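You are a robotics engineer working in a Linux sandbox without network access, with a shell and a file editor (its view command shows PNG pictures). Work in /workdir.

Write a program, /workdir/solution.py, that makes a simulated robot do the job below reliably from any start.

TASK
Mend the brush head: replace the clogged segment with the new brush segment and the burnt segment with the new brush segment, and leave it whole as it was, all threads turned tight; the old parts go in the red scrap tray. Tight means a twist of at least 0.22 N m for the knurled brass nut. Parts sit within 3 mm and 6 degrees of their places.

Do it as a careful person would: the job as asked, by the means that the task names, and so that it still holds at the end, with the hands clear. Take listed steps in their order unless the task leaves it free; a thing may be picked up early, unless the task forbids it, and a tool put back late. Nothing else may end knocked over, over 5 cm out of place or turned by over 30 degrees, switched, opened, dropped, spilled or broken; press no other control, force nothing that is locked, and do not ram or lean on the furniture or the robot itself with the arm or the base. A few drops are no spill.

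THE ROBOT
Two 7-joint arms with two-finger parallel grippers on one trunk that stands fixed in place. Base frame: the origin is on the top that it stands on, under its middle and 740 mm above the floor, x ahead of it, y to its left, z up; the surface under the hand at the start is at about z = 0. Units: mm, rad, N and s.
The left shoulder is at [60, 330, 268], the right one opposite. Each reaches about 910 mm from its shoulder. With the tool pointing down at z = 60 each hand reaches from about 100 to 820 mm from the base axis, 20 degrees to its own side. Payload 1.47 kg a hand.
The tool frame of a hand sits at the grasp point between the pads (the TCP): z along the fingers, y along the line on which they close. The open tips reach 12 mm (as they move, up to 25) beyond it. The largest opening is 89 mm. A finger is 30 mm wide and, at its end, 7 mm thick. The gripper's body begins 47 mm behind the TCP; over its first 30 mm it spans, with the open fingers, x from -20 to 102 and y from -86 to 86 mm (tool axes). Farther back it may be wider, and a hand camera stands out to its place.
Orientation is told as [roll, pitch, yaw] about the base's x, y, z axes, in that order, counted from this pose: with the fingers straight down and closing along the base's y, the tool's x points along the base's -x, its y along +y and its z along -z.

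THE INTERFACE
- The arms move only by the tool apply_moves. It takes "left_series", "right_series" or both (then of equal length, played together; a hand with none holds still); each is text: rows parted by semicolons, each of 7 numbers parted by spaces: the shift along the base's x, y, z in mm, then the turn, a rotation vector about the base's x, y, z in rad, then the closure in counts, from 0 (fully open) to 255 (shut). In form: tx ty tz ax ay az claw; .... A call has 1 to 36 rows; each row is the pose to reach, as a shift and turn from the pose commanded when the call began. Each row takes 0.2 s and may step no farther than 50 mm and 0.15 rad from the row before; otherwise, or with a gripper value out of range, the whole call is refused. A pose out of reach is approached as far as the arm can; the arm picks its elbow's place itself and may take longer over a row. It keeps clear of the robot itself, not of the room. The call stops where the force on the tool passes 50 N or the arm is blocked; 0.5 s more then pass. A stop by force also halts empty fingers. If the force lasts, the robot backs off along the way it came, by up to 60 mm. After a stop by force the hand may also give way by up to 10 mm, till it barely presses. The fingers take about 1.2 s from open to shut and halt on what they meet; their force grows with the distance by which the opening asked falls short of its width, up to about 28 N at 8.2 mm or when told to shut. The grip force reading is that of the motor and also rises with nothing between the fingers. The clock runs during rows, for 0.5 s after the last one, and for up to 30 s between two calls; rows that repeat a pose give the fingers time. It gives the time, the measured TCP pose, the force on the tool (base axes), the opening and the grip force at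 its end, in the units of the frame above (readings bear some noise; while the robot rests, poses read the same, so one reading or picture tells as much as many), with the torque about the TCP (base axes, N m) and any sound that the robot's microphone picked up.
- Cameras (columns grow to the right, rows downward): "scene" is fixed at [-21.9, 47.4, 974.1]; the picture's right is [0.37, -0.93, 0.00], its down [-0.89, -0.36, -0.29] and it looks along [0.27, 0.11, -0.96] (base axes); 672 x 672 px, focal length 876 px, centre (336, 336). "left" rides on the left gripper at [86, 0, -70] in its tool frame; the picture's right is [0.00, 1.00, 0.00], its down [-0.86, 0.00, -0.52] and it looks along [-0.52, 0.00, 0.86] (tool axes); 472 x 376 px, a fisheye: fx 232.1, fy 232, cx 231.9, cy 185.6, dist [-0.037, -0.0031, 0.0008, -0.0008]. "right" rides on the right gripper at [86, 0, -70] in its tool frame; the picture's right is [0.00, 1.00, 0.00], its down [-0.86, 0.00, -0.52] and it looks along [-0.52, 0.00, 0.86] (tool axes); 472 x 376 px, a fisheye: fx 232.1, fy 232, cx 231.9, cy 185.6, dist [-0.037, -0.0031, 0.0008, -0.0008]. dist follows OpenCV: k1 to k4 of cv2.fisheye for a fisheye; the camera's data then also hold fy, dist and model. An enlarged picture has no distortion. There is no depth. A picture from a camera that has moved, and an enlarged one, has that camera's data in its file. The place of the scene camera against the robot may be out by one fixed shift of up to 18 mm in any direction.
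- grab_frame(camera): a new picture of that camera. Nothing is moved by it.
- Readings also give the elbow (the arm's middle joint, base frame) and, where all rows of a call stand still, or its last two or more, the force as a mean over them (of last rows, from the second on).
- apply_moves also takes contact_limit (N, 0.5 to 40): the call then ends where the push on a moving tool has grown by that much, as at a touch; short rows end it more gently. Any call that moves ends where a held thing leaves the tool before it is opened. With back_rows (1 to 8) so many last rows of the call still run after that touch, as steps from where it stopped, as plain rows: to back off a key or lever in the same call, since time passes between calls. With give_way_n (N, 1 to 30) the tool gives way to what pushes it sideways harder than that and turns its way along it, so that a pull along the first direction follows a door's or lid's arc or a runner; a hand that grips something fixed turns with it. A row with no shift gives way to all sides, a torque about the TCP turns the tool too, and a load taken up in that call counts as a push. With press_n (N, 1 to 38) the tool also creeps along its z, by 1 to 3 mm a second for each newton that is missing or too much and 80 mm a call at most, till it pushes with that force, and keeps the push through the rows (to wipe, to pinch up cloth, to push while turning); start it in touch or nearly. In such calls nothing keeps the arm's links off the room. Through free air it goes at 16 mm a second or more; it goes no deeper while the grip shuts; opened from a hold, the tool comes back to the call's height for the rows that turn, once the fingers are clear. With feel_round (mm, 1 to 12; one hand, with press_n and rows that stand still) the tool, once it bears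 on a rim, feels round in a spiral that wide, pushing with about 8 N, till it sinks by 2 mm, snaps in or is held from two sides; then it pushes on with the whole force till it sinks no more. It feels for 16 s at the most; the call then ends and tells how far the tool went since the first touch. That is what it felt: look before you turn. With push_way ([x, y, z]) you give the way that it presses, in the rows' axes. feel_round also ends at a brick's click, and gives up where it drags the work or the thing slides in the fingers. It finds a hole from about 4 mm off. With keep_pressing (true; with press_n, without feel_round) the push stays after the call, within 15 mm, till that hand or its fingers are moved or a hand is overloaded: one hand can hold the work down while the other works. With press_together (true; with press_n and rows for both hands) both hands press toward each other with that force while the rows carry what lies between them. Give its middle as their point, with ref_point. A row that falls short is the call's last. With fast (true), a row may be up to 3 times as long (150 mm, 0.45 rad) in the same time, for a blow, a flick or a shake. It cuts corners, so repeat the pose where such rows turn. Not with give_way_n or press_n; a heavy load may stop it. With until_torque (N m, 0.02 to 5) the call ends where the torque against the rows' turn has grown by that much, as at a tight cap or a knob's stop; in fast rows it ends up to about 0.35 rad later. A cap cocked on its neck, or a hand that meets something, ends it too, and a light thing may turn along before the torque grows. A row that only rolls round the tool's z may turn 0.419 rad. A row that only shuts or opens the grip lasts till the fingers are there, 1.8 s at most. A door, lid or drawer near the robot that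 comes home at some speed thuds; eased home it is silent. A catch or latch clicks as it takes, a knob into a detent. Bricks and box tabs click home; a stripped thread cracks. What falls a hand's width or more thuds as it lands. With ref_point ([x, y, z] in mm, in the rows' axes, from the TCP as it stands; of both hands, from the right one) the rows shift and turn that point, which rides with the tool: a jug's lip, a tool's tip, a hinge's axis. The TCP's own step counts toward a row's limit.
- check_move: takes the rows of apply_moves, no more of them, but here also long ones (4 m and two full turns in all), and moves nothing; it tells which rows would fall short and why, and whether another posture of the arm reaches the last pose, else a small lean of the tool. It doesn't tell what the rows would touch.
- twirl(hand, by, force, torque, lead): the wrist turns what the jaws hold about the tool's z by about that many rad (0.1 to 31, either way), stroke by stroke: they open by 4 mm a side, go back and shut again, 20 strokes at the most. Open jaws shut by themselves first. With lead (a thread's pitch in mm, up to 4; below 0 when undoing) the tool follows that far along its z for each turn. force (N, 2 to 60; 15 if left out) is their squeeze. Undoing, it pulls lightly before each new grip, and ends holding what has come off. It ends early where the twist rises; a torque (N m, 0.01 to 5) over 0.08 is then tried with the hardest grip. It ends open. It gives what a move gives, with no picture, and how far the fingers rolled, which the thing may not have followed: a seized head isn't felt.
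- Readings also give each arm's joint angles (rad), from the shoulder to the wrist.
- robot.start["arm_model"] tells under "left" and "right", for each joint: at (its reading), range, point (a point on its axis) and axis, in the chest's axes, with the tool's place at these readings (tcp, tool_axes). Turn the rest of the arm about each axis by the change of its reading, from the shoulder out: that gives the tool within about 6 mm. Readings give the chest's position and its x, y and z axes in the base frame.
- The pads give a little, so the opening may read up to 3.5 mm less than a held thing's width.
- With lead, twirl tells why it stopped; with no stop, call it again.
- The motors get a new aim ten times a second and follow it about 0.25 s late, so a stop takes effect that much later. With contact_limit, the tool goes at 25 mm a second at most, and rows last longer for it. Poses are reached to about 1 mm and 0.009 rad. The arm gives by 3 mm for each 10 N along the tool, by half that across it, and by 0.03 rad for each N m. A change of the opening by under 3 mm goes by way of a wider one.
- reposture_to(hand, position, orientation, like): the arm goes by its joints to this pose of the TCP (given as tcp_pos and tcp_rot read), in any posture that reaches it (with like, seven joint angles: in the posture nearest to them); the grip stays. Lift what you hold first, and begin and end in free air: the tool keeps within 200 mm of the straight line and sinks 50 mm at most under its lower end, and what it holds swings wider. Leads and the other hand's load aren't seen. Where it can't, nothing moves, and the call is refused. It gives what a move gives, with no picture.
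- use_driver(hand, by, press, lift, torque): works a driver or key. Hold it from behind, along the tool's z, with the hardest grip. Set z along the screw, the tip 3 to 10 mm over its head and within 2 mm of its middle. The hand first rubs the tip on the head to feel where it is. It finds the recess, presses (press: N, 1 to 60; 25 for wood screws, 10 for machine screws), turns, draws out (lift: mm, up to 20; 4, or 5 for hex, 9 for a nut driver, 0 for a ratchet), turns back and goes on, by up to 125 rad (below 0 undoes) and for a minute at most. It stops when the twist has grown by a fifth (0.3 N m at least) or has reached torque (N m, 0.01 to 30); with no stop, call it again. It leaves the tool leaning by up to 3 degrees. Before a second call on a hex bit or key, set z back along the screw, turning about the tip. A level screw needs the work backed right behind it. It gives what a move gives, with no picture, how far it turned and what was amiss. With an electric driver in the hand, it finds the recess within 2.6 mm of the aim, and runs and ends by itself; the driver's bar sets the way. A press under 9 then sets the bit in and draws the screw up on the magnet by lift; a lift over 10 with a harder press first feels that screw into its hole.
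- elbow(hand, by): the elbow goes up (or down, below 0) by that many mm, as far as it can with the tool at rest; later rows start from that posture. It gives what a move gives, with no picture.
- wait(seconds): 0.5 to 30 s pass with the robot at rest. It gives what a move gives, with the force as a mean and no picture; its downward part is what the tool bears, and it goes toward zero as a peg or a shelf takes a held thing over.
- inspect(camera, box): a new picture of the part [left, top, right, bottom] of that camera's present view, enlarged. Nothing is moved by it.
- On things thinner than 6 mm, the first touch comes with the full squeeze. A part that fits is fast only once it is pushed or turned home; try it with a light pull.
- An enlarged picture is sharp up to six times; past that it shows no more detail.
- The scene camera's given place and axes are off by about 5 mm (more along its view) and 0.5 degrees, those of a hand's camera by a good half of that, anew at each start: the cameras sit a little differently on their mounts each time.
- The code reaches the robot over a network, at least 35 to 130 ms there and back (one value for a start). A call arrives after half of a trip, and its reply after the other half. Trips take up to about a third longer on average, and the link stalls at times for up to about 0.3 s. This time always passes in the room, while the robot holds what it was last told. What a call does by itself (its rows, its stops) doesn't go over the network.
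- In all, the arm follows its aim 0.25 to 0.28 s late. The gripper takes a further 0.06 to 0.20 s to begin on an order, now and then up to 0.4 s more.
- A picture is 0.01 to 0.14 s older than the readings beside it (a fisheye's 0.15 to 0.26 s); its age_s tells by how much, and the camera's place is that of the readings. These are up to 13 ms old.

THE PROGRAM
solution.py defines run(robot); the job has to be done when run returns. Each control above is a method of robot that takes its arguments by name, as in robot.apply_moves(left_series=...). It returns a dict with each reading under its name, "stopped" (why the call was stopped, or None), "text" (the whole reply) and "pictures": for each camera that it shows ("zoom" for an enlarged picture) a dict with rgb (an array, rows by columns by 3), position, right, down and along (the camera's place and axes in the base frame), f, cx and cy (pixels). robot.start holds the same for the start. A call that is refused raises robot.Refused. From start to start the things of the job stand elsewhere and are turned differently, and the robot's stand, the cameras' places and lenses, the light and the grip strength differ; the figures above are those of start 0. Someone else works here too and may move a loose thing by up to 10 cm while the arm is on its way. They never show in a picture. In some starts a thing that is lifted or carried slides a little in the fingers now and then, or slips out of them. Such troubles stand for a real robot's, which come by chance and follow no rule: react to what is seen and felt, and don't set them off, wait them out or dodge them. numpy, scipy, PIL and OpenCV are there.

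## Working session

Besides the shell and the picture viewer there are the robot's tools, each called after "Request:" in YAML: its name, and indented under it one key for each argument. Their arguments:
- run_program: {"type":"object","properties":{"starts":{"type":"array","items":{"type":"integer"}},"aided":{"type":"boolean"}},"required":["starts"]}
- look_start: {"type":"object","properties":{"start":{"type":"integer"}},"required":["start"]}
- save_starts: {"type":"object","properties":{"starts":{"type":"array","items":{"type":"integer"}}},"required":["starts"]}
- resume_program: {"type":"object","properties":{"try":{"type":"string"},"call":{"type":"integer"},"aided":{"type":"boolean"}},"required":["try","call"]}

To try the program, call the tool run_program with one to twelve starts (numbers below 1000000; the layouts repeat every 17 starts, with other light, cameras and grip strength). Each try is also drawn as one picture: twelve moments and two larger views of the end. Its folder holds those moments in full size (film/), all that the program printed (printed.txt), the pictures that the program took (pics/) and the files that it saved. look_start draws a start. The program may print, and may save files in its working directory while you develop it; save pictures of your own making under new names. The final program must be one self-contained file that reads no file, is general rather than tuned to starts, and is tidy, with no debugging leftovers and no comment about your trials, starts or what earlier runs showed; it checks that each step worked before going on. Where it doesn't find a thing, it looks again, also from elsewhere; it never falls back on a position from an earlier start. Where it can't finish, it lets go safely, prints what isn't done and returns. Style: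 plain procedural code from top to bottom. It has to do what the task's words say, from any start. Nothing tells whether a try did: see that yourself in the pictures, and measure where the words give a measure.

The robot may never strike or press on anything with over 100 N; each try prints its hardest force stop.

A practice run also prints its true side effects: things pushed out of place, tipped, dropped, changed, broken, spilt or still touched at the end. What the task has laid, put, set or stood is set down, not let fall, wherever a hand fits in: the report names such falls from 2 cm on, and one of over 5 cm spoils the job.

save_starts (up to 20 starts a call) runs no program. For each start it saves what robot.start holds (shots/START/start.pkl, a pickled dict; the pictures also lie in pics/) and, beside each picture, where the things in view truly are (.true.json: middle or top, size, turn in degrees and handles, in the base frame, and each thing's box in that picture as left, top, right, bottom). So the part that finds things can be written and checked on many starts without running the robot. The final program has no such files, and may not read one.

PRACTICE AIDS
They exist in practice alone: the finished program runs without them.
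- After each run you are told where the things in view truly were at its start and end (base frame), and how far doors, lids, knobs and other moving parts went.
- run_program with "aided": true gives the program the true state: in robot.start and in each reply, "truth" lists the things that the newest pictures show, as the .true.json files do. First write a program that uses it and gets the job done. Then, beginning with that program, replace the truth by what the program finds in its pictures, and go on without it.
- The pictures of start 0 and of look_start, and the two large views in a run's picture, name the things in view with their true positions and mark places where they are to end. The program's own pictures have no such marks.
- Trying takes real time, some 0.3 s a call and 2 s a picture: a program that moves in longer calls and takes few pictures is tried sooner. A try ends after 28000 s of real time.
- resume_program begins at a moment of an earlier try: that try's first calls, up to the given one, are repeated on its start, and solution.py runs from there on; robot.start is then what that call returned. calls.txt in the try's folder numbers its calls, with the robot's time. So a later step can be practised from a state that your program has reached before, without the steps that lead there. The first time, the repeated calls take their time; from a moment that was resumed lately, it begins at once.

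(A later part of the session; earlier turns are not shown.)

View /workdir/pics/a.png

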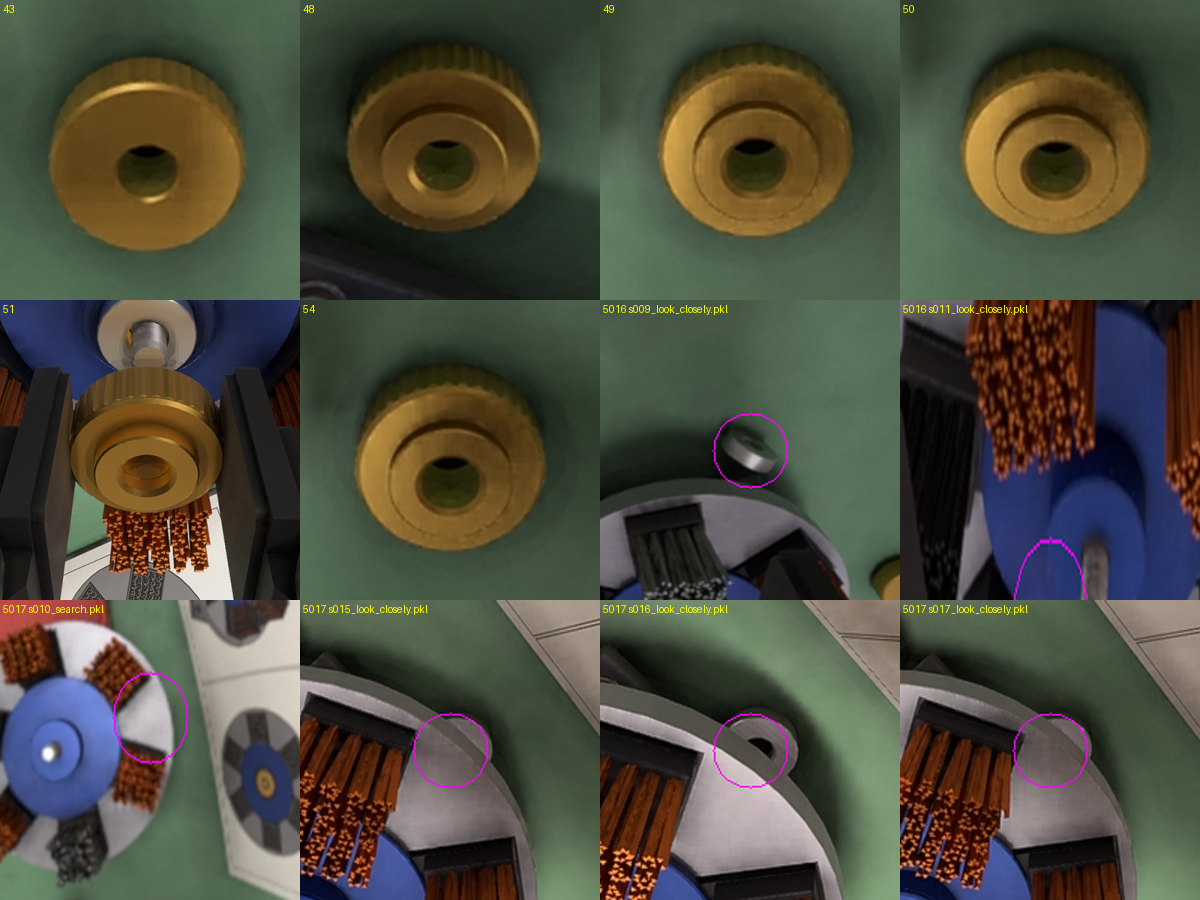

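```bash
cd /workdir; wc -l dev/*.py solution.py; cat dev/build.sh; cat dev/head.py
```

```text
    82 dev/base.py
  1584 dev/clean.py
    70 dev/collect.py
    93 dev/debug.py
    23 dev/drops.py
    49 dev/exp1.py
    21 dev/exp2.py
     9 dev/exp3.py
   153 dev/find.py
   165 dev/head.py
   686 dev/job.py
    14 dev/lay.py
    12 dev/mont.py
   198 dev/motion.py
   176 dev/motion_old.py
    29 dev/off.py
    21 dev/parts.py
    13 dev/pk.py
   148 dev/plan.py
   146 dev/skel.py
    15 dev/studstat.py
     6 dev/sub.py
    11 dev/t.py
    16 dev/t2.py
    28 dev/t3.py
   234 dev/vision.py
  1700 solution.py
  5702 total
#!/bin/sh
# build.sh [extra files]: joins the pieces into solution.py
cd /workdir/dev && cat head.py motion.py vision.py find.py plan.py job.py > /workdir/dev/clean.py && cat clean.py "$@" > /workdir/solution.py && python3 -m py_compile /workdir/solution.py && rm -rf /workdir/__pycache__
"""Mend the brush head.

The nut, the washer and the clamp disc come off and are laid aside; the clogged and the burnt segment are
changed for the two spare ones and go into the scrap tray; disc, washer and nut go back, and the nut is turned
tight. A pose is [x, y, z, roll, pitch, yaw] in the base frame; a part's pose is that of the middle of its
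underside (for a segment: under its bristles, with x pointing from toe to heel).
"""
from functools import lru_cache
from itertools import product

import cv2
import numpy as np
from scipy.ndimage import distance_transform_edt, gaussian_filter1d
from scipy.optimize import least_squares
from scipy.spatial.transform import Rotation

state = {}


class Trouble(Exception):
    """A step cannot be finished."""


class Dropped(Trouble):
    """The part at work has slipped out of the hand, or is not where it was let go."""


class HemmedIn(Trouble):
    """A loose part is not to be seen, or the fingers cannot get at it."""


class OutOfReach(Trouble):
    """The arm cannot get there from its present posture."""


# ---------------------------------------------------------------- geometry
def wrap(angle):
    return (angle + np.pi) % (2 * np.pi) - np.pi


def unit(angle):
    return np.array([np.cos(angle), np.sin(angle)])


def gap(a, b):
    return np.linalg.norm(np.asarray(a[:2]) - b[:2])


def at(xy, z, yaw=0.0, pitch=0.0):
    return np.array([xy[0], xy[1], z, 0.0, pitch, yaw])


def at_height(pose, z):
    return np.r_[pose[:2], z, pose[3:]]


def turn_of(angles):
    return Rotation.from_euler("xyz", angles).as_matrix()


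def frame(pose):
    return np.r_[np.c_[turn_of(pose[3:]), pose[:3]], [[0, 0, 0, 1]]]


def pose_of(matrix):
    return np.r_[matrix[:3, 3], Rotation.from_matrix(matrix[:3, :3]).as_euler("xyz")]


def placed(points, pose):
    return points @ turn_of(pose[3:]).T + pose[:3]


def ring(radius, *heights):
    return np.array([[*radius * unit(a), z] for z in heights for a in np.arange(72) * np.pi / 36])


def brick(x0, x1, y0, y1, *heights):
    return np.array([[x, y, z] for x in (x0, x1) for y in (y0, y1) for z in heights], float)


# ---------------------------------------------------------------- the parts (mm)
NUT = np.r_[ring(17, 5, 15), ring(16, 4, 16)]
WASHER, WASHER_FACE = np.r_[ring(14, 0.6, 7.4), ring(13.4, 0, 8)], ring(13.8, 7.6)
DISC, HUB = ring(48.4, 2.2, 4.7), ring(20, 0, 18)
FOOT, BLOCK = brick(-28, 16, -17, 17, 1, 8), brick(-16, 16, -17, 17, 8, 18)
BRISTLES, WORN_BRISTLES = brick(-15.5, 15.5, -15.5, 15.5, 18, 52), brick(-14, 14, -15.5, 15.5, 18, 49)
TRAY = np.r_[brick(-85, 85, -65, 65, 35), brick(-77, 77, -57, 57, 0)]
PLATTER_TOP, POCKET_FLOOR, STUD_TOP, BRISTLE_TOP, TRAY_FLOOR, TRAY_TOP = 52.0, 46.0, 89.0, 99.0, 4.0, 35.0
PLATTER_RADIUS, POCKET_RADIUS, THREAD_PITCH, TIGHT_TWIST = 88.6, 66.0, 1.5, 0.22
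PLATTER, STUD = ring(PLATTER_RADIUS, PLATTER_TOP), ring(6, PLATTER_TOP, STUD_TOP)
WHOLE_HEAD = np.r_[ring(PLATTER_RADIUS + 1, 42, PLATTER_TOP), ring(82, BRISTLE_TOP)]
POCKET = brick(-29.5, 17.5, -18.5, 18.5, PLATTER_TOP)

# pieces: convex solids with their colours; outline: the solid whose edges are fitted, the shade they show in and its
# colour; mirrors: the share of its height that takes on the colour of what it lies on; width: between the pads;
# hold: the TCP over its underside; home: its underside's height on the head.
ROUND = {"round": True, "worn": False, "mirrors": 0.0}
SEGMENT = {"round": False, "mirrors": 0.0, "radius": 33, "top": 53, "width": 32, "hold": 47.0, "home": POCKET_FLOOR}
WORN = {**SEGMENT, "worn": True, "pieces": [(WORN_BRISTLES, "grey"), (BLOCK, "grey"), (FOOT, "grey")]}
KINDS = {
    "brass nut": {**ROUND, "pieces": [(NUT, "brass")], "outline": (NUT, "redness", "brass"),
                  "radius": 17, "top": 16, "width": 33, "hold": 26.0, "home": 80.0},
    "washer": {**ROUND, "pieces": [(WASHER, "grey")], "outline": (WASHER_FACE, "brightness", "grey"), "mirrors": 0.65,
               "radius": 14, "top": 8, "width": 28, "hold": 25.9, "home": 72.0},
    "clamp disc": {**ROUND, "pieces": [(DISC, "blue"), (HUB, "blue")], "outline": (DISC, "blueness", "blue"),
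                   "radius": 49, "top": 18, "width": 39, "hold": 29.8, "home": 54.0},
    "good segment": {**SEGMENT, "worn": False, "pieces": [(BRISTLES, "orange"), (BLOCK, "dark"), (FOOT, "dark")]},
    "clogged segment": WORN,
    "burnt segment": WORN,
}


def new_part(name, pose, place):
    """place is "head" (in its seat), "astray" (loose on the head), "bench", "hand" or "tray".

    "known" says whether the pose is good enough to grip by, "fallen" whether it may lie any way up; "scores" adds
    up how well each way fitted since it was last touched, and "spoilt" lists the grips that have failed since."""
    part = {**KINDS[name], "name": name, "pose": pose, "seat": pose.copy() if place == "head" else None,
            "place": place, "known": place == "head", "fallen": False, "rest": np.eye(4), "scores": 0.0, "spoilt": []}
    state["parts"].append(part)
    return part


def pocket_pose(index):
    yaw = state["head"][5] + index * np.pi / 3
    return at(state["head"][:2] + POCKET_RADIUS * unit(yaw), POCKET_FLOOR, yaw)


def corners_of(part):
    return np.concatenate([solid for solid, _ in part["pieces"]])


def middle_of(part, pose):
    return placed(np.array([0, 0, 0.56 * part["top"]]), pose)


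def is_nut(part):
    return part["name"] == "brass nut"


def is_small(part):
    return part["radius"] < 20


def upright(part):
    return turn_of(part["pose"][3:])[2, 2] > 0.9


def finger_solids(opening):
    """What the fingers and their links may hide, in the frame of a hand's pose."""
    return [brick(-15, 15, side * opening / 2, side * (opening / 2 + thickness), low, high)
            for side in (-1, 1) for thickness, low, high in ((8, -24.5, 0), (16, -6, 20), (40, 20, 50))]


@lru_cache
def hand_points(opening):
    """Points on fingers and links, under the camera (at -x) and round the wrist, in the frame of a hand's pose."""
    backs = {6: (7.5, 15, 21, 32), 15: (7.5, 7.5, 12, 32)}
    fingers = [[x, side * (opening / 2 + out), z] for x in (-15, -6, 6, 15) for side in (-1, 1)
               for z in np.linspace(-24.5, 31.5, 9) for out in (0, np.interp(z, (-24.5, -14, 14, 31), backs[abs(x)]))]
    links = [[x, share * (70 + 0.18 * opening), 47] for x in (-15, 15) for share in np.linspace(-1, 1, 9)]
    camera = [[x, y, 47] for x in np.linspace(-102, 20, 9) for y in np.linspace(-22, 22, 4)]
    return np.r_[fingers, links, camera, ring(44, 77)[::3], ring(55, 150, 270)[::4]]
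```

```bash
cd /workdir; cat dev/job.py
```

```text
# ---------------------------------------------------------------- picking up and setting down
SLANT, PLAY = 0.95, 13


def plain_grip(part):
    """The hand's frame in the part's frame when it holds it from straight above."""
    return frame(at((0, 0), part["hold"]))


def held_plainly(part):
    """Whether the hand that works on the head holds the round part by its middle, from straight above."""
    return state["hand"] == state["main"] and part["grip"][2, 2] > 0.99 and np.hypot(*part["grip"][:2, 3]) < 5


def in_order(part):
    return upright(part) and part["place"] != "astray"


def grips(part):
    """Ways to hold a part, as (cost, grip); a segment is best held with the camera on its toe's side."""
    if part["place"] == "astray":
        return [(up / 8, frame(at((0, 0), 0.56 * part["top"] + 25 + up, yaw)))
                for yaw in YAWS[::2] for up in ((0,) if part["round"] else (0, 8, 16, 24))]
    if upright(part) and part["round"]:
        return [(2.5 * bool(shift) + 0.1 * abs(shift), frame(at(shift * unit(yaw), part["hold"], yaw)))
                for yaw in YAWS[::3] for shift in (0, -6, 6, -11, 11)]
    if upright(part):
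        ways = product(np.arange(4) * np.pi / 2, (0, -0.12, -0.25, 0.15, 0.3), (0, -8, 8, -15, 15), (0, 7, 14))
        return [(2.0 * any((side, lean, shift)) + 4 * abs(lean) + 0.06 * abs(shift) + 0.007 * higher ** 2,
                 frame(at(shift * unit(side), part["hold"] - 12 + higher, side, lean)) @ frame(at((0, 0), 12)))
                for side, lean, shift, higher in ways]
    # A fallen part is taken from straight above, or aslant from its top's side to be turned upright.
    axes, middle = turn_of(part["pose"][3:]).T, middle_of(part, part["pose"])
    z, options = max(29.0, middle[2] + 12) if axes[2, 2] > -0.7 else middle[2] + 22, []
    for x, y, _ in [way * axis for axis in axes[:2] if abs(axis[2]) < 0.3 for way in (1, -1)]:
        yaw = np.arctan2(y, x) - np.pi / 2
        options.append((5.0, at(middle, z, yaw)))
        if not part["worn"] and (part["round"] or axes[2, :2] @ unit(yaw) > -0.5):
            options.append((0.0, at(middle[:2] + 16 * unit(yaw), z, yaw, SLANT)))
    return [(cost, np.linalg.inv(frame(part["pose"])) @ frame(pose)) for cost, pose in options]


def holding_at(part, pose, grip=None):
    """Where the hand is when the part in it is at the pose."""
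    return pose_of(frame(pose) @ (part["grip"] if grip is None else grip))


def resting(part, xy, z, yaw):
    """The held part's pose when it is set down on a level surface."""
    return pose_of(frame(at(xy, z, yaw)) @ part["rest"])


def close_on(part, grip):
    """Shut the fingers; True if the part is between them. Notes which way up it will be set down."""
    jaws(0)
    part["scores"] = 0.0
    if abs(reading("opening") - part["width"]) > (4 if in_order(part) else 22):
        jaws(max(reading("opening"), part["width"]) + PLAY)
        return False
    rest = np.eye(4)
    if not upright(part):
        rest = frame(at((0, 0), 0, 0, SLANT - np.pi / 2 if aim()[4] > SLANT / 2 else 0.0)) @ np.linalg.inv(grip)
        corners = placed(corners_of(part), pose_of(rest))
        rest[:3, 3] -= [*corners[:, :2].mean(axis=0), corners[:, 2].min()]
    part.update(grip=grip, rest=rest, place="hand", pinch=float(reading("opening")), spoilt=[])
    state["held"] = part
    return True


def let_go(part, place, pose):
    state["held"] = None
    part.update(place=place, pose=at(pose, pose[2]) if part["round"] else pose.copy(), known=True)
    part["fallen"] = not np.allclose(part["rest"], np.eye(4))
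    jaws(part["pinch"] + PLAY)
    rise()


def look_closely(part, xy, reach):
    return go_to_view(xy, 170) and locate(part, close_up(np.r_[xy[:2], 25], 100 + reach / 4), xy, reach)


def search(part):
    """Look for a loose part round its last place: close by first, then from higher up and from other sides."""
    rise()
    jaws(FULL_OPENING)
    if look_closely(part, part["pose"], 120):
        return True
    for z, turn in ((260, np.pi), (380, np.pi / 2), (380, np.pi)):
        if go_to_view(part["pose"], z, turn):
            places = [middle_of(part, pose) for _, pose, _ in sightings(part, photo(), part["pose"], 1.3 * z)]
            if any(look_closely(part, xy, 50) for xy in places[:3]):
                return True
    return False


def go_to_grip(part):
    """Go over the part and open the jaws as far as there is room; returns the grip, or None if there is none."""
    least = part["width"] + (7 if in_order(part) or part["round"] else 30 if part["place"] == "astray" else 18)
    options = []
    for cost, grip in grips(part):
        cost += sum(1.5 * (abs(grip[:3, 1] @ bad[:3, 1]) > 0.9) + 1.5 * np.allclose(grip, bad) for bad in part["spoilt"])
        options.append((cost, holding_at(part, part["pose"], grip), grip))
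    pose, grip = go_to_best(options, least, part)
    if pose is not None:
        jaws(least + np.clip(2 * clearance(pose, least, obstacles(part)), 0, 6 if in_order(part) else 12))
    return grip


def take(part, grip):
    """Go straight down round the part and shut the fingers; True if it is between them."""
    goal = holding_at(part, part["pose"], grip)
    if feel(goal[2] + 0.5, 5.0, 8) and measured()[2] > goal[2] + 3:
        return False
    settle(goal, 0.6)
    return close_on(part, grip)


def pick_from_bench(part, hand):
    """Take a loose part, with this hand if it can, else with the other; it is seen anew just before the grip."""
    hands = [hand, OTHER[hand], hand]
    for _ in range(10):
        use(hands[0])
        part["known"] = part["known"] or search(part)
        grip = go_to_grip(part) if part["known"] else None
        if grip is None:
            hands.pop(0)
            if hands:
                continue
            break
        move_z(90)
        planned = holding_at(part, part["pose"], grip)
        part["known"] = locate(part, close_up(middle_of(part, part["pose"]), 85), part["pose"], 70)
        goal = holding_at(part, part["pose"], grip)
        if part["known"] and gap(goal, planned) < 10 and np.abs(wrap(goal[3:] - planned[3:])).max() < 0.3:
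            move(at_height(goal, 90))
            if take(part, grip):
                return
            part["spoilt"].append(grip)
            part["known"] = False
    raise HemmedIn(f"the {part['name']} could not be found and picked up")


def pick_from_head(part):
    for _ in range(3):
        grip = go_to_grip(part)
        if grip is None:
            raise OutOfReach(f"the hand cannot get at the {part['name']}")
        move_z(BRISTLE_TOP + 30)
        if take(part, grip):
            return
        part["spoilt"].append(grip)
    raise Dropped(f"the {part['name']} could not be gripped in its seat")


def comes_free():
    """Pull lightly at what is in the jaws."""
    z = aim()[2]
    if feel(z + 5, 6.0) or measured()[2] < z + 2.7:
        move_z(z)
        return False
    return True


def pick_astray(part):
    """Take a part that lies anyhow on the head; the fingers go down round its middle as far as they get."""
    spoilt, disc = part["spoilt"], state["clamp"][-1]
    on_disc = disc["place"] == "head" and gap(part["pose"], disc["pose"]) < 58 and part["pose"][2] < 76
    grip = None if is_small(part) and (on_disc or len(spoilt) > 1) else go_to_grip(part)
    if grip is None:
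        raise HemmedIn(f"the hand cannot get at the {part['name']}")
    if feel(middle_of(part, part["pose"])[2] + 13, 4.0, 36):
        play([aim() + [0, 0, 1.5, 0, 0, 0]])
    if not close_on(part, np.linalg.inv(frame(part["pose"])) @ frame(measured())) or not comes_free():
        part["spoilt"] = [*spoilt, grip]
        raise Dropped(f"the {part['name']} did not come off the head")


def lower(part, pose, place):
    """Set the held part down gently at the pose; False if it meets something on the way."""
    goal = holding_at(part, pose)
    move_z(goal[2] + 68)
    feel(goal[2] - 25, 4.0, 41)
    if measured()[2] > goal[2] + 16:
        rise()
        return False
    let_go(part, place, pose)
    return True


def lay_aside(part, next_hand):
    """Set the held part on a free spot, turned so that next_hand can take it with the plain grip."""
    spots, things = free_spots(part, (state["hand"], next_hand)), obstacles(part)
    _, next_grip = min(grips({**part, "pose": pose_of(part["rest"])}), key=lambda option: option[0])
    for _ in range(3):
        options = []
        for cost, xy in spots:
            for yaw in YAWS[::4]:
                pose = resting(part, xy, 0, yaw)
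                again = holding_at(part, pose, next_grip)
                awkward = max(0, abs(wrist(again, next_hand)) - 1.8) + max(0, 6 - clearance(again, 50, things))
                options.append((cost + 3 * awkward * (not part["round"]), holding_at(part, pose), pose))
        _, pose = go_to_best(options, part["width"] + PLAY, part)
        if pose is None:
            break
        if lower(part, pose, "bench"):
            return True
        spots = [(cost, xy) for cost, xy in spots if gap(xy, pose) > 90]
    raise Trouble(f"no free spot was found for the {part['name']}")


def follow_tray():
    """Look at the tray again and note where it and what lies in it are now; True if it has stayed put."""
    before = state["tray"]
    pose = find_tray(photo(), before, 220)
    for turn in (0.0, np.pi):
        if pose is None and go_to_view(before, 380, turn):
            pose = find_tray(photo(), before, 300)
    if pose is None:
        raise Trouble("the scrap tray was not found again")
    pose[5] = before[5] + wrap(2 * (pose[5] - before[5])) / 2
    state["tray"] = pose
    for part in state["parts"]:
        if part["place"] == "tray":
            part["pose"] = pose_of(frame(pose) @ np.linalg.inv(frame(before)) @ frame(part["pose"]))
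    return gap(pose, before) < 12 and abs(pose[5] - before[5]) < 0.15


def over_red(picture, pose):
    """Whether the picture shows the tray rather than the mat round this place."""
    pixels = project(picture, placed(ring(32, TRAY_FLOOR), at(pose, 0)))[None]
    red, mat = (sample(picture["maps"][colour], pixels).mean() for colour in ("red", "mat"))
    return red > 0.25 and mat < 0.1


def scrap(part):
    """Set the held part in the tray; if this hand cannot reach there, lay it aside for the other."""
    for _ in range(4):
        options = []
        for x, y, yaw in [(x, y, k * np.pi / 2) for x in (-36, 36) for y in (-12, 0, 12) for k in range(4)]:
            local = frame(resting(part, (x, y) + 6 * unit(yaw), TRAY_FLOOR, yaw))
            pose = pose_of(frame(state["tray"]) @ local)
            crowded = sum(max(0, 58 - gap(pose, other["pose"])) for other in state["parts"] if other["place"] == "tray")
            options.append((abs(y) / 20 + crowded, holding_at(part, pose), local))
        _, local = go_to_best(options, part["width"] + PLAY, part)
        if local is None:
            return lay_aside(part, OTHER[state["hand"]])
        if follow_tray() and aim()[2] < 300:
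            pose = pose_of(frame(state["tray"]) @ local)
            move(at_height(holding_at(part, pose), TRAVEL_HEIGHT))
            if lower(part, pose, "tray"):
                picture = photo()
                if not locate(part, picture, pose, 40) or not over_red(picture, part["pose"]):
                    part.update(place="bench", known=False)
                return True
    raise Trouble(f"the {part['name']} could not be set in the tray")


# ---------------------------------------------------------------- work on the head
def seat_segment(part):
    """Set the held segment in its pocket; False if it had to be laid aside for a new grip."""
    pocket = part["seat"]
    if state["hand"] == state["main"] and np.allclose(part["grip"][:2], np.eye(4)[:2]):
        # It first stands with its toe on the platter: that tells how high it sits in the fingers, a picture the rest.
        rest = at(pocket[:2] - 8 * unit(pocket[5]), PLATTER_TOP, pocket[5])
        go_over_head(holding_at(part, rest))
        for _ in range(3):
            move(holding_at(part, rest) + [0, 0, 18, 0, 0, 0])
            feel(holding_at(part, rest)[2] - 5, 3.0)
            touch = measured()
            picture = close_up(rest[:3] - [*20 * unit(pocket[5]), 0], 40)
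            foot, _, agree = fit_edges([picture], [(FOOT, "darkness", "dark")], rest, [0, 1], (8, 4, 2, 1))
            if agree < 0.15 or touch[2] > holding_at(part, rest)[2] + 14:
                break
            goal = at(touch[:2] + pocket[:2] - foot[:2], touch[2] + 3, pocket[5])
            move_z(goal[2])
            move(goal)
            settle(goal, 0.4)
            feel(touch[2] - 10, 8.0)
            if measured()[2] > touch[2] - 4.5:
                feel_round()
                feel(touch[2] - 10, 8.0)
            if measured()[2] < touch[2] - 4.5:
                let_go(part, "head", pocket)
                return True
            move_z(touch[2] + 18)
    lay_aside(part, state["main"])
    return False


def centre_over_stud(part, z, angle):
    """Hold the round part over the stud, by where a picture shows it in the fingers; returns the hand's pose for z."""
    pose = at(state["head"], z, with_wrist(state["head"], 0, angle)[5] - pose_of(part["grip"])[5])
    go_over_head(holding_at(part, pose))
    height = BRISTLE_TOP + 12 + part["hold"]
    move_z(height)
    if part["name"] != "washer":
        guess = pose_of(frame(measured()) @ np.linalg.inv(part["grip"]))
        picture = close_up(guess, part["radius"] + 22)
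        seen, _, agree = fit_edges([picture], [part["outline"]], guess, [0, 1, 2], (7, 4, 2, 1))
        if agree > 0.3:
            part["grip"] = np.linalg.inv(frame(seen)) @ frame(measured())
    goal = holding_at(part, pose)
    move(at_height(goal, height))
    settle(at_height(goal, height), 0.4)
    return goal


def put_on_stud(part):
    """Slide the disc or the washer down the stud; False if it had to be laid aside for a new grip."""
    if held_plainly(part):
        goal = centre_over_stud(part, part["home"], 0.0)
        for _ in range(4):
            feel(goal[2] - 4, 5.0)
            if gap(measured(), goal) > 5:
                break
            if measured()[2] < goal[2] + (9 if part["name"] == "washer" else 3.5):
                let_go(part, "head", part["seat"])
                if not sits(part):
                    raise Dropped(f"the {part['name']} does not lie in its place")
                return True
            feel_round()
    lay_aside(part, state["main"])
    return False


def roll(angle, step, **options):
    """Turn the hand about the stud, rising or sinking with the thread; positive undoes."""
    start, count = aim(), int(abs(angle) / step) + 1
    change = np.array([0, 0, THREAD_PITCH / (2 * np.pi), 0, 0, 1]) * angle
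    return play([start + change * (k + 1) / count for k in range(count)], **options)


def regrip_nut(nut, angle):
    """Open, wind the wrist to the angle and grip the nut on the stud again."""
    state["held"] = None
    jaws(nut["width"] + PLAY)
    goal = with_wrist(state["head"], nut["pose"][2] + nut["hold"], angle)
    play(path(aim(), goal, np.arange(1, 15) / 14))
    settle(goal, 1.0)
    if not close_on(nut, plain_grip(nut)):
        raise Trouble("the nut is not between the fingers")
    nut["place"] = "head"


def turn_nut(nut, angle, step, limit):
    """One stroke; returns why it stopped early, or None."""
    before = wrist(aim())
    stop = roll(angle, step, until_torque=limit)
    nut["pose"][2] += (wrist(aim()) - before) * THREAD_PITCH / (2 * np.pi)
    return stop


def undo_nut(nut):
    go_over_head(with_wrist(state["head"], nut["pose"][2] + nut["hold"], -WRIST_RANGE))
    jaws(nut["width"] + PLAY)
    move_z(BRISTLE_TOP + 30)
    if feel(nut["pose"][2] + nut["hold"], 6.0):
        raise Trouble("the fingers met something on their way down to the nut")
    for _ in range(14):
        regrip_nut(nut, -WRIST_RANGE)
        turn_nut(nut, 2 * WRIST_RANGE, 0.38, 0.45)
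        if nut["pose"][2] > STUD_TOP - 2 and comes_free():
            nut.update(place="hand", grip=plain_grip(nut))
            return
        nut["pose"][2] = min(nut["pose"][2], STUD_TOP + 1)
    raise Trouble("the nut does not come off")


def start_nut(nut):
    """Turn the held nut onto the thread's first turn; False if it had to be laid aside for a new grip."""
    if held_plainly(nut):
        for again in range(3):
            goal = centre_over_stud(nut, STUD_TOP, WRIST_RANGE)
            feel(goal[2] - 5, 4.0)
            if again or measured()[2] > goal[2] + 3:
                feel_round()
                feel(goal[2] - 5, 4.0)
            move_z(aim()[2] - 1)
            nut["pose"] = at(state["head"], STUD_TOP)
            turn_nut(nut, -2 * WRIST_RANGE, 0.25, 0.2)
            if not comes_free():
                state["held"], nut["place"] = None, "head"
                return True
    lay_aside(nut, state["main"])
    return False


def twist():
    """Turn on in small steps; the twist that the nut then takes, from the higher half of the readings."""
    readings = []
    for _ in range(8):
        play([aim() - [0, 0, 0, 0, 0, 0.06]])
        readings.append(reading("wrist_torque")[2])
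    return np.mean(sorted(readings)[4:])


def tighten_nut(nut):
    """Run the nut down until it bears, then turn on until the fingers slide round it; returns the twist."""
    twists = []
    for _ in range(20):
        regrip_nut(nut, WRIST_RANGE if not twists else 1.0)
        if twists:
            roll(-1.3, 0.07, until_torque=0.6)
        elif not turn_nut(nut, -2 * WRIST_RANGE, 0.3, 0.15):
            nut["pose"][2] = max(nut["pose"][2], nut["home"])
            continue
        twists = [*twists, twist()]
        if twists[-1] < 0.4 * TIGHT_TWIST:
            twists = []
        elif len(twists) > 1 and max(twists[1:]) > TIGHT_TWIST:
            let_go(nut, "head", nut["seat"])
            return max(twists)
    raise Trouble("the nut does not turn tight")


def look_at_head(angle, z=175):
    use(state["main"])
    go_over_head(with_wrist(state["head"], z, angle))
    jaws(FULL_OPENING)
    return close_up(np.r_[state["head"][:2], 60], 125)


def measure_pockets():
    """With the disc off, the pockets' rims show exactly how the head is turned."""
    model = [(placed(POCKET, at(POCKET_RADIUS * unit(a), 0, a)), "darkness", "dark") for a in np.arange(6) * np.pi / 3]
    for angle in (0.0, 1.5, -1.5):
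        pose, _, agree = fit_edges([look_at_head(angle)], model, state["head"], [0, 1, 5], (4, 2, 1.5, 1))
        if agree > 0.2 and gap(pose, state["head"]) < 2:
            state["head"][5] = pose[5]
            for part in state["parts"]:
                if not part["round"] and part["seat"] is not None:
                    part["seat"] = pocket_pose(round((part["seat"][5] - pose[5]) * 3 / np.pi))
                    part["pose"] = part["seat"].copy() if part["place"] == "head" else part["pose"]
            return
    raise Trouble("the pockets' rims could not be made out")


def check_segments():
    yaws, orange = state["head"][5] + np.arange(6) * np.pi / 3, np.zeros(6)
    for angle in (0.0, 1.5, -1.5):
        orange = np.maximum(orange, bristle_tops(look_at_head(angle), "orange", yaws))
        if orange.min() > 0.4:
            return
    raise Trouble("not every pocket holds a good segment")


def sits(part):
    """Whether a picture shows the round part on the stud, at its height."""
    for angle in (wrist(aim()), 0.8, -0.8):
        seen, _, agree = fit_edges([look_at_head(angle)], [part["outline"]], part["seat"], [2], (4, 2, 1))
        if agree > 0.3 and abs(seen[2] - part["home"]) < 2.5:
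            return True
    return False


# ---------------------------------------------------------------- the job
def look_on_head(part):
    """If a part that has got away lies on the head, note where."""
    middle = find_on_head(part, [look_at_head(angle, 185) for angle in (2.1, 0.0, -2.1)])
    if middle is not None:
        pose = at(middle, middle[2] - 0.56 * part["top"])
        if part["seat"] is not None and gap(pose, part["seat"]) < 7 and pose[2] < part["home"] + 13:
            part.update(place="head", pose=at_height(part["seat"], STUD_TOP - 1 if is_nut(part) else part["home"]))
        else:
            part.update(place="astray", pose=pose)


def go_after(part):
    """Let the fingers go from a part that has got away; it counts as lying on the bench unless seen on the head."""
    state["held"] = None
    part.update(place="bench", known=False, fallen=True, pose=at(measured(), 0), scores=0.0)
    pause(1.0)
    jaws(max(reading("opening"), part["width"] + PLAY))
    # A worn segment looks much like a shadow on the platter, so for it the bench is searched first.
    part["known"] = part["worn"] and search(part)
    if not part["known"] and gap(part["pose"], state["head"]) < 190:
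        look_on_head(part)


def clear_way(part):
    """Lay aside the clamp or the neighbour that hides a part or keeps the fingers from it; False if there is none."""
    disc, place = state["clamp"][-1], "head" if part["place"] == "astray" else "bench"
    near = [other for other in state["parts"] if other is not part and other["place"] == place
            and gap(other["pose"], part["pose"]) < other["radius"] + part["radius"] + 25]
    part["spoilt"] = []
    if is_small(part) and disc["place"] == "head" and not part["known"]:
        take_off_clamp()
        part["pose"] = disc["pose"].copy()
    elif near and (part["known"] or place == "head" and is_small(part)):
        deliver(min(near, key=lambda other: gap(other["pose"], part["pose"])), put_by)
    else:
        return False
    if not part["known"]:
        part["place"] = "bench"
        look_on_head(part)
    return True


def deliver(part, put, hand=None):
    """Pick the part up wherever it is and call put(part), until that tells of success; go after it if it slips."""
    for _ in range(14):
        try:
            if part["place"] in ("head", "astray"):
                use(state["main"])
            if part["place"] == "astray":
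                pick_astray(part)
                put_by(part)
                part.update(known=False, fallen=True)
            if part["place"] == "head":
                (undo_nut if is_nut(part) else pick_from_head)(part)
            elif part["place"] == "bench":
                pick_from_bench(part, hand or state["main"])
            if put(part):
                return
        except Dropped as trouble:
            print(f"Looking again, as {trouble}.")
            go_after(part)
        except HemmedIn as trouble:
            print(f"Making room, as {trouble}.")
            if not clear_way(part):
                raise Trouble(str(trouble)) from None
            put = put_by if part["round"] else put
        except OutOfReach as trouble:
            print(f"Taking up a new posture, as {trouble}.")
            if part["place"] != "hand":
                state["held"] = None
                jaws(max(reading("opening"), part["width"] + PLAY))
            take_turn(state["hand"])
    raise Trouble(f"the {part['name']} did not get to its place")


def put_by(part):
    return lay_aside(part, state["main"])


def take_off_clamp():
    for part in state["clamp"]:
        if part["place"] == "head":
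            deliver(part, put_by)
    measure_pockets()


def put_together():
    """Segments, disc, washer and nut go on in that order; what has to come off again meanwhile goes on anew."""
    order = [part for part in state["parts"] if not part["round"] and part["seat"] is not None] + state["clamp"][::-1]
    for _ in range(16):
        part = next(part for part in order if part["place"] != "head")
        if part is state["clamp"][-1]:
            check_segments()
        deliver(part, start_nut if is_nut(part) else put_on_stud if part["round"] else seat_segment)
        if all(part["place"] == "head" for part in order):
            return
    raise Trouble("disc, washer and nut did not all get back on the stud")


def throw_out(part, hand=None):
    """Get a worn segment off the head and, if that can be done now, into the tray."""
    try:
        deliver(part, scrap, hand)
    except Trouble as trouble:
        if part["place"] != "bench":
            raise
        print(f"Going on, although {trouble}.")


def find_bench():
    """Find the head roughly, and choose the hand that has all of it in easy reach."""
    place = find_head([prepared(picture, None if name == "scene" else name)
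                       for name, picture in state["robot"].start["pictures"].items()])
    for joint in (2.4, 1.2, -1.2):
        if place is None:
            for hand in SHOULDER:
                state["hand"] = hand
                climb(400)
                swing(bearing(measured()), 240, 540, MIRROR[hand] * joint)
            place = find_head([photo(camera) for camera in ("scene", "left", "right")])
    if place is None:
        raise Trouble("the brush head was not found")
    state["head"] = at(place, 0)
    state["main"] = min(SHOULDER, key=lambda hand: abs(span(place, hand) - 420) + 500 * (span(place, hand) < 275))


def survey():
    """Measure the head, and with it how the camera sits on the hand; find the tray, the spares and free room.

    Returns what the pockets hold, and the spare segments."""
    take_turn(state["main"])
    wide = [photo()]
    move(with_wrist(aim(), 420, np.pi / 2))
    wide.append(photo())
    place = find_head(wide)
    if place is None:
        raise Trouble("the brush head is not seen from above")
    state["head"] = at(place, 0)
    model = [(PLATTER, "brightness", "grey"), (DISC + [0, 0, 54], "blueness", "blue"), (NUT + [0, 0, 80], "redness", "brass")]
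    state["head"], _, _ = fit_edges(wide, model[:1], state["head"], [0, 1], (16, 8, 4))
    state["tray"] = None
    close = [look_at_head(angle, 165) for angle in (2.1, 0.0, -2.1)]
    state["head"], state["mount"][state["main"]], agree = fit_edges(close, model, state["head"], [0, 1], (10, 6, 3, 1.5, 1), np.zeros(6))
    if agree < 0.3:
        raise Trouble("the head's outline could not be made out")
    names = name_segments(wide)
    spares = []
    for side in (0.0, 0.45, -0.45, None):
        for picture in wide:
            if state["tray"] is None:
                state["tray"] = find_tray(picture, state["head"], 480)
            for _, pose, _ in sightings({**KINDS["good segment"], "fallen": False}, picture, state["head"], 480):
                if all(gap(pose, spare["pose"]) > 30 for spare in spares):
                    spares.append(new_part("good segment", pose, "bench"))
        if state["tray"] is not None and len(spares) >= 2:
            map_bench(wide)
            return names, spares
        if side is not None:
            climb(420)
            for angle in (-np.pi / 2, np.pi / 2):
                move(with_wrist(SHOULDER[state["hand"]] + 330 * unit(bearing(state["head"]) + side), 500, angle))
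                wide.append(photo())
    raise Trouble("the scrap tray was not found" if state["tray"] is None else "two spare segments were not found")


def mend(to_do):
    find_bench()
    names, spares = survey()
    segments = [new_part(name, pocket_pose(index), "head") for index, name in enumerate(names)]
    state["clamp"] = [new_part(name, at(state["head"], KINDS[name]["home"]), "head")
                      for name in ("brass nut", "washer", "clamp disc")]
    take_off_clamp()
    to_do.pop(0)

    worn = [segments[names.index(name)] for name in ("clogged segment", "burnt segment")]
    for part in worn:
        throw_out(part)
        spare = min((other for other in spares if other["place"] == "bench"), key=lambda other: gap(other["pose"], part["seat"]))
        spare["seat"], part["seat"] = part["seat"], None
        deliver(spare, seat_segment)
        to_do.pop(0)

    put_together()
    print(f"The nut is tight, with a twist of {tighten_nut(state['clamp'][0]):.2f} N m.")
    if not sits(state["clamp"][0]):
        raise Trouble("the nut does not sit at its height")
    to_do.pop(0)

    for part in worn * 2:
        if part["place"] != "tray":
            throw_out(part, min(SHOULDER, key=lambda hand: abs(span(state["tray"], hand) - 430)))
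    if any(part["place"] != "tray" for part in worn):
        raise Trouble("an old segment is not in the tray")
    to_do.pop(0)


def attempt(step, *arguments):
    try:
        step(*arguments)
    except (Trouble, state["robot"].Refused) as trouble:
        print(f"While standing back: {trouble}.")


def stand_back():
    """Set down whatever is still in the hand, and lift the hand clear."""
    part = state["held"]
    if part and part["place"] == "hand":
        attempt(lay_aside, part, state["hand"])
        if state["held"]:
            attempt(feel, part["hold"] - 5)
    state["held"] = None
    attempt(jaws, np.clip(reading("opening") + 12, 50, FULL_OPENING))
    attempt(climb, 300)


def run(robot):
    state.update(robot=robot, reply=robot.start, held=None, parts=[], aim={}, way_out=[],
                 map_centre=np.zeros(2), margin=np.full((1, 1), MAP_HALF),
                 claw={hand: 0 for hand in SHOULDER}, mount={hand: np.zeros(6) for hand in SHOULDER})
    for hand in SHOULDER:
        state["hand"] = hand
        set_aim(measured())
    to_do = ["take off nut, washer and clamp disc", "replace the clogged segment", "replace the burnt segment",
             "put disc, washer and nut back and turn the nut tight", "put the old segments in the scrap tray"]
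    try:
        mend(to_do)
    except (Trouble, robot.Refused) as trouble:
        print(f"Stopped: {trouble}. Not done: {'; '.join(to_do)}.")
    finally:
        stand_back()
```

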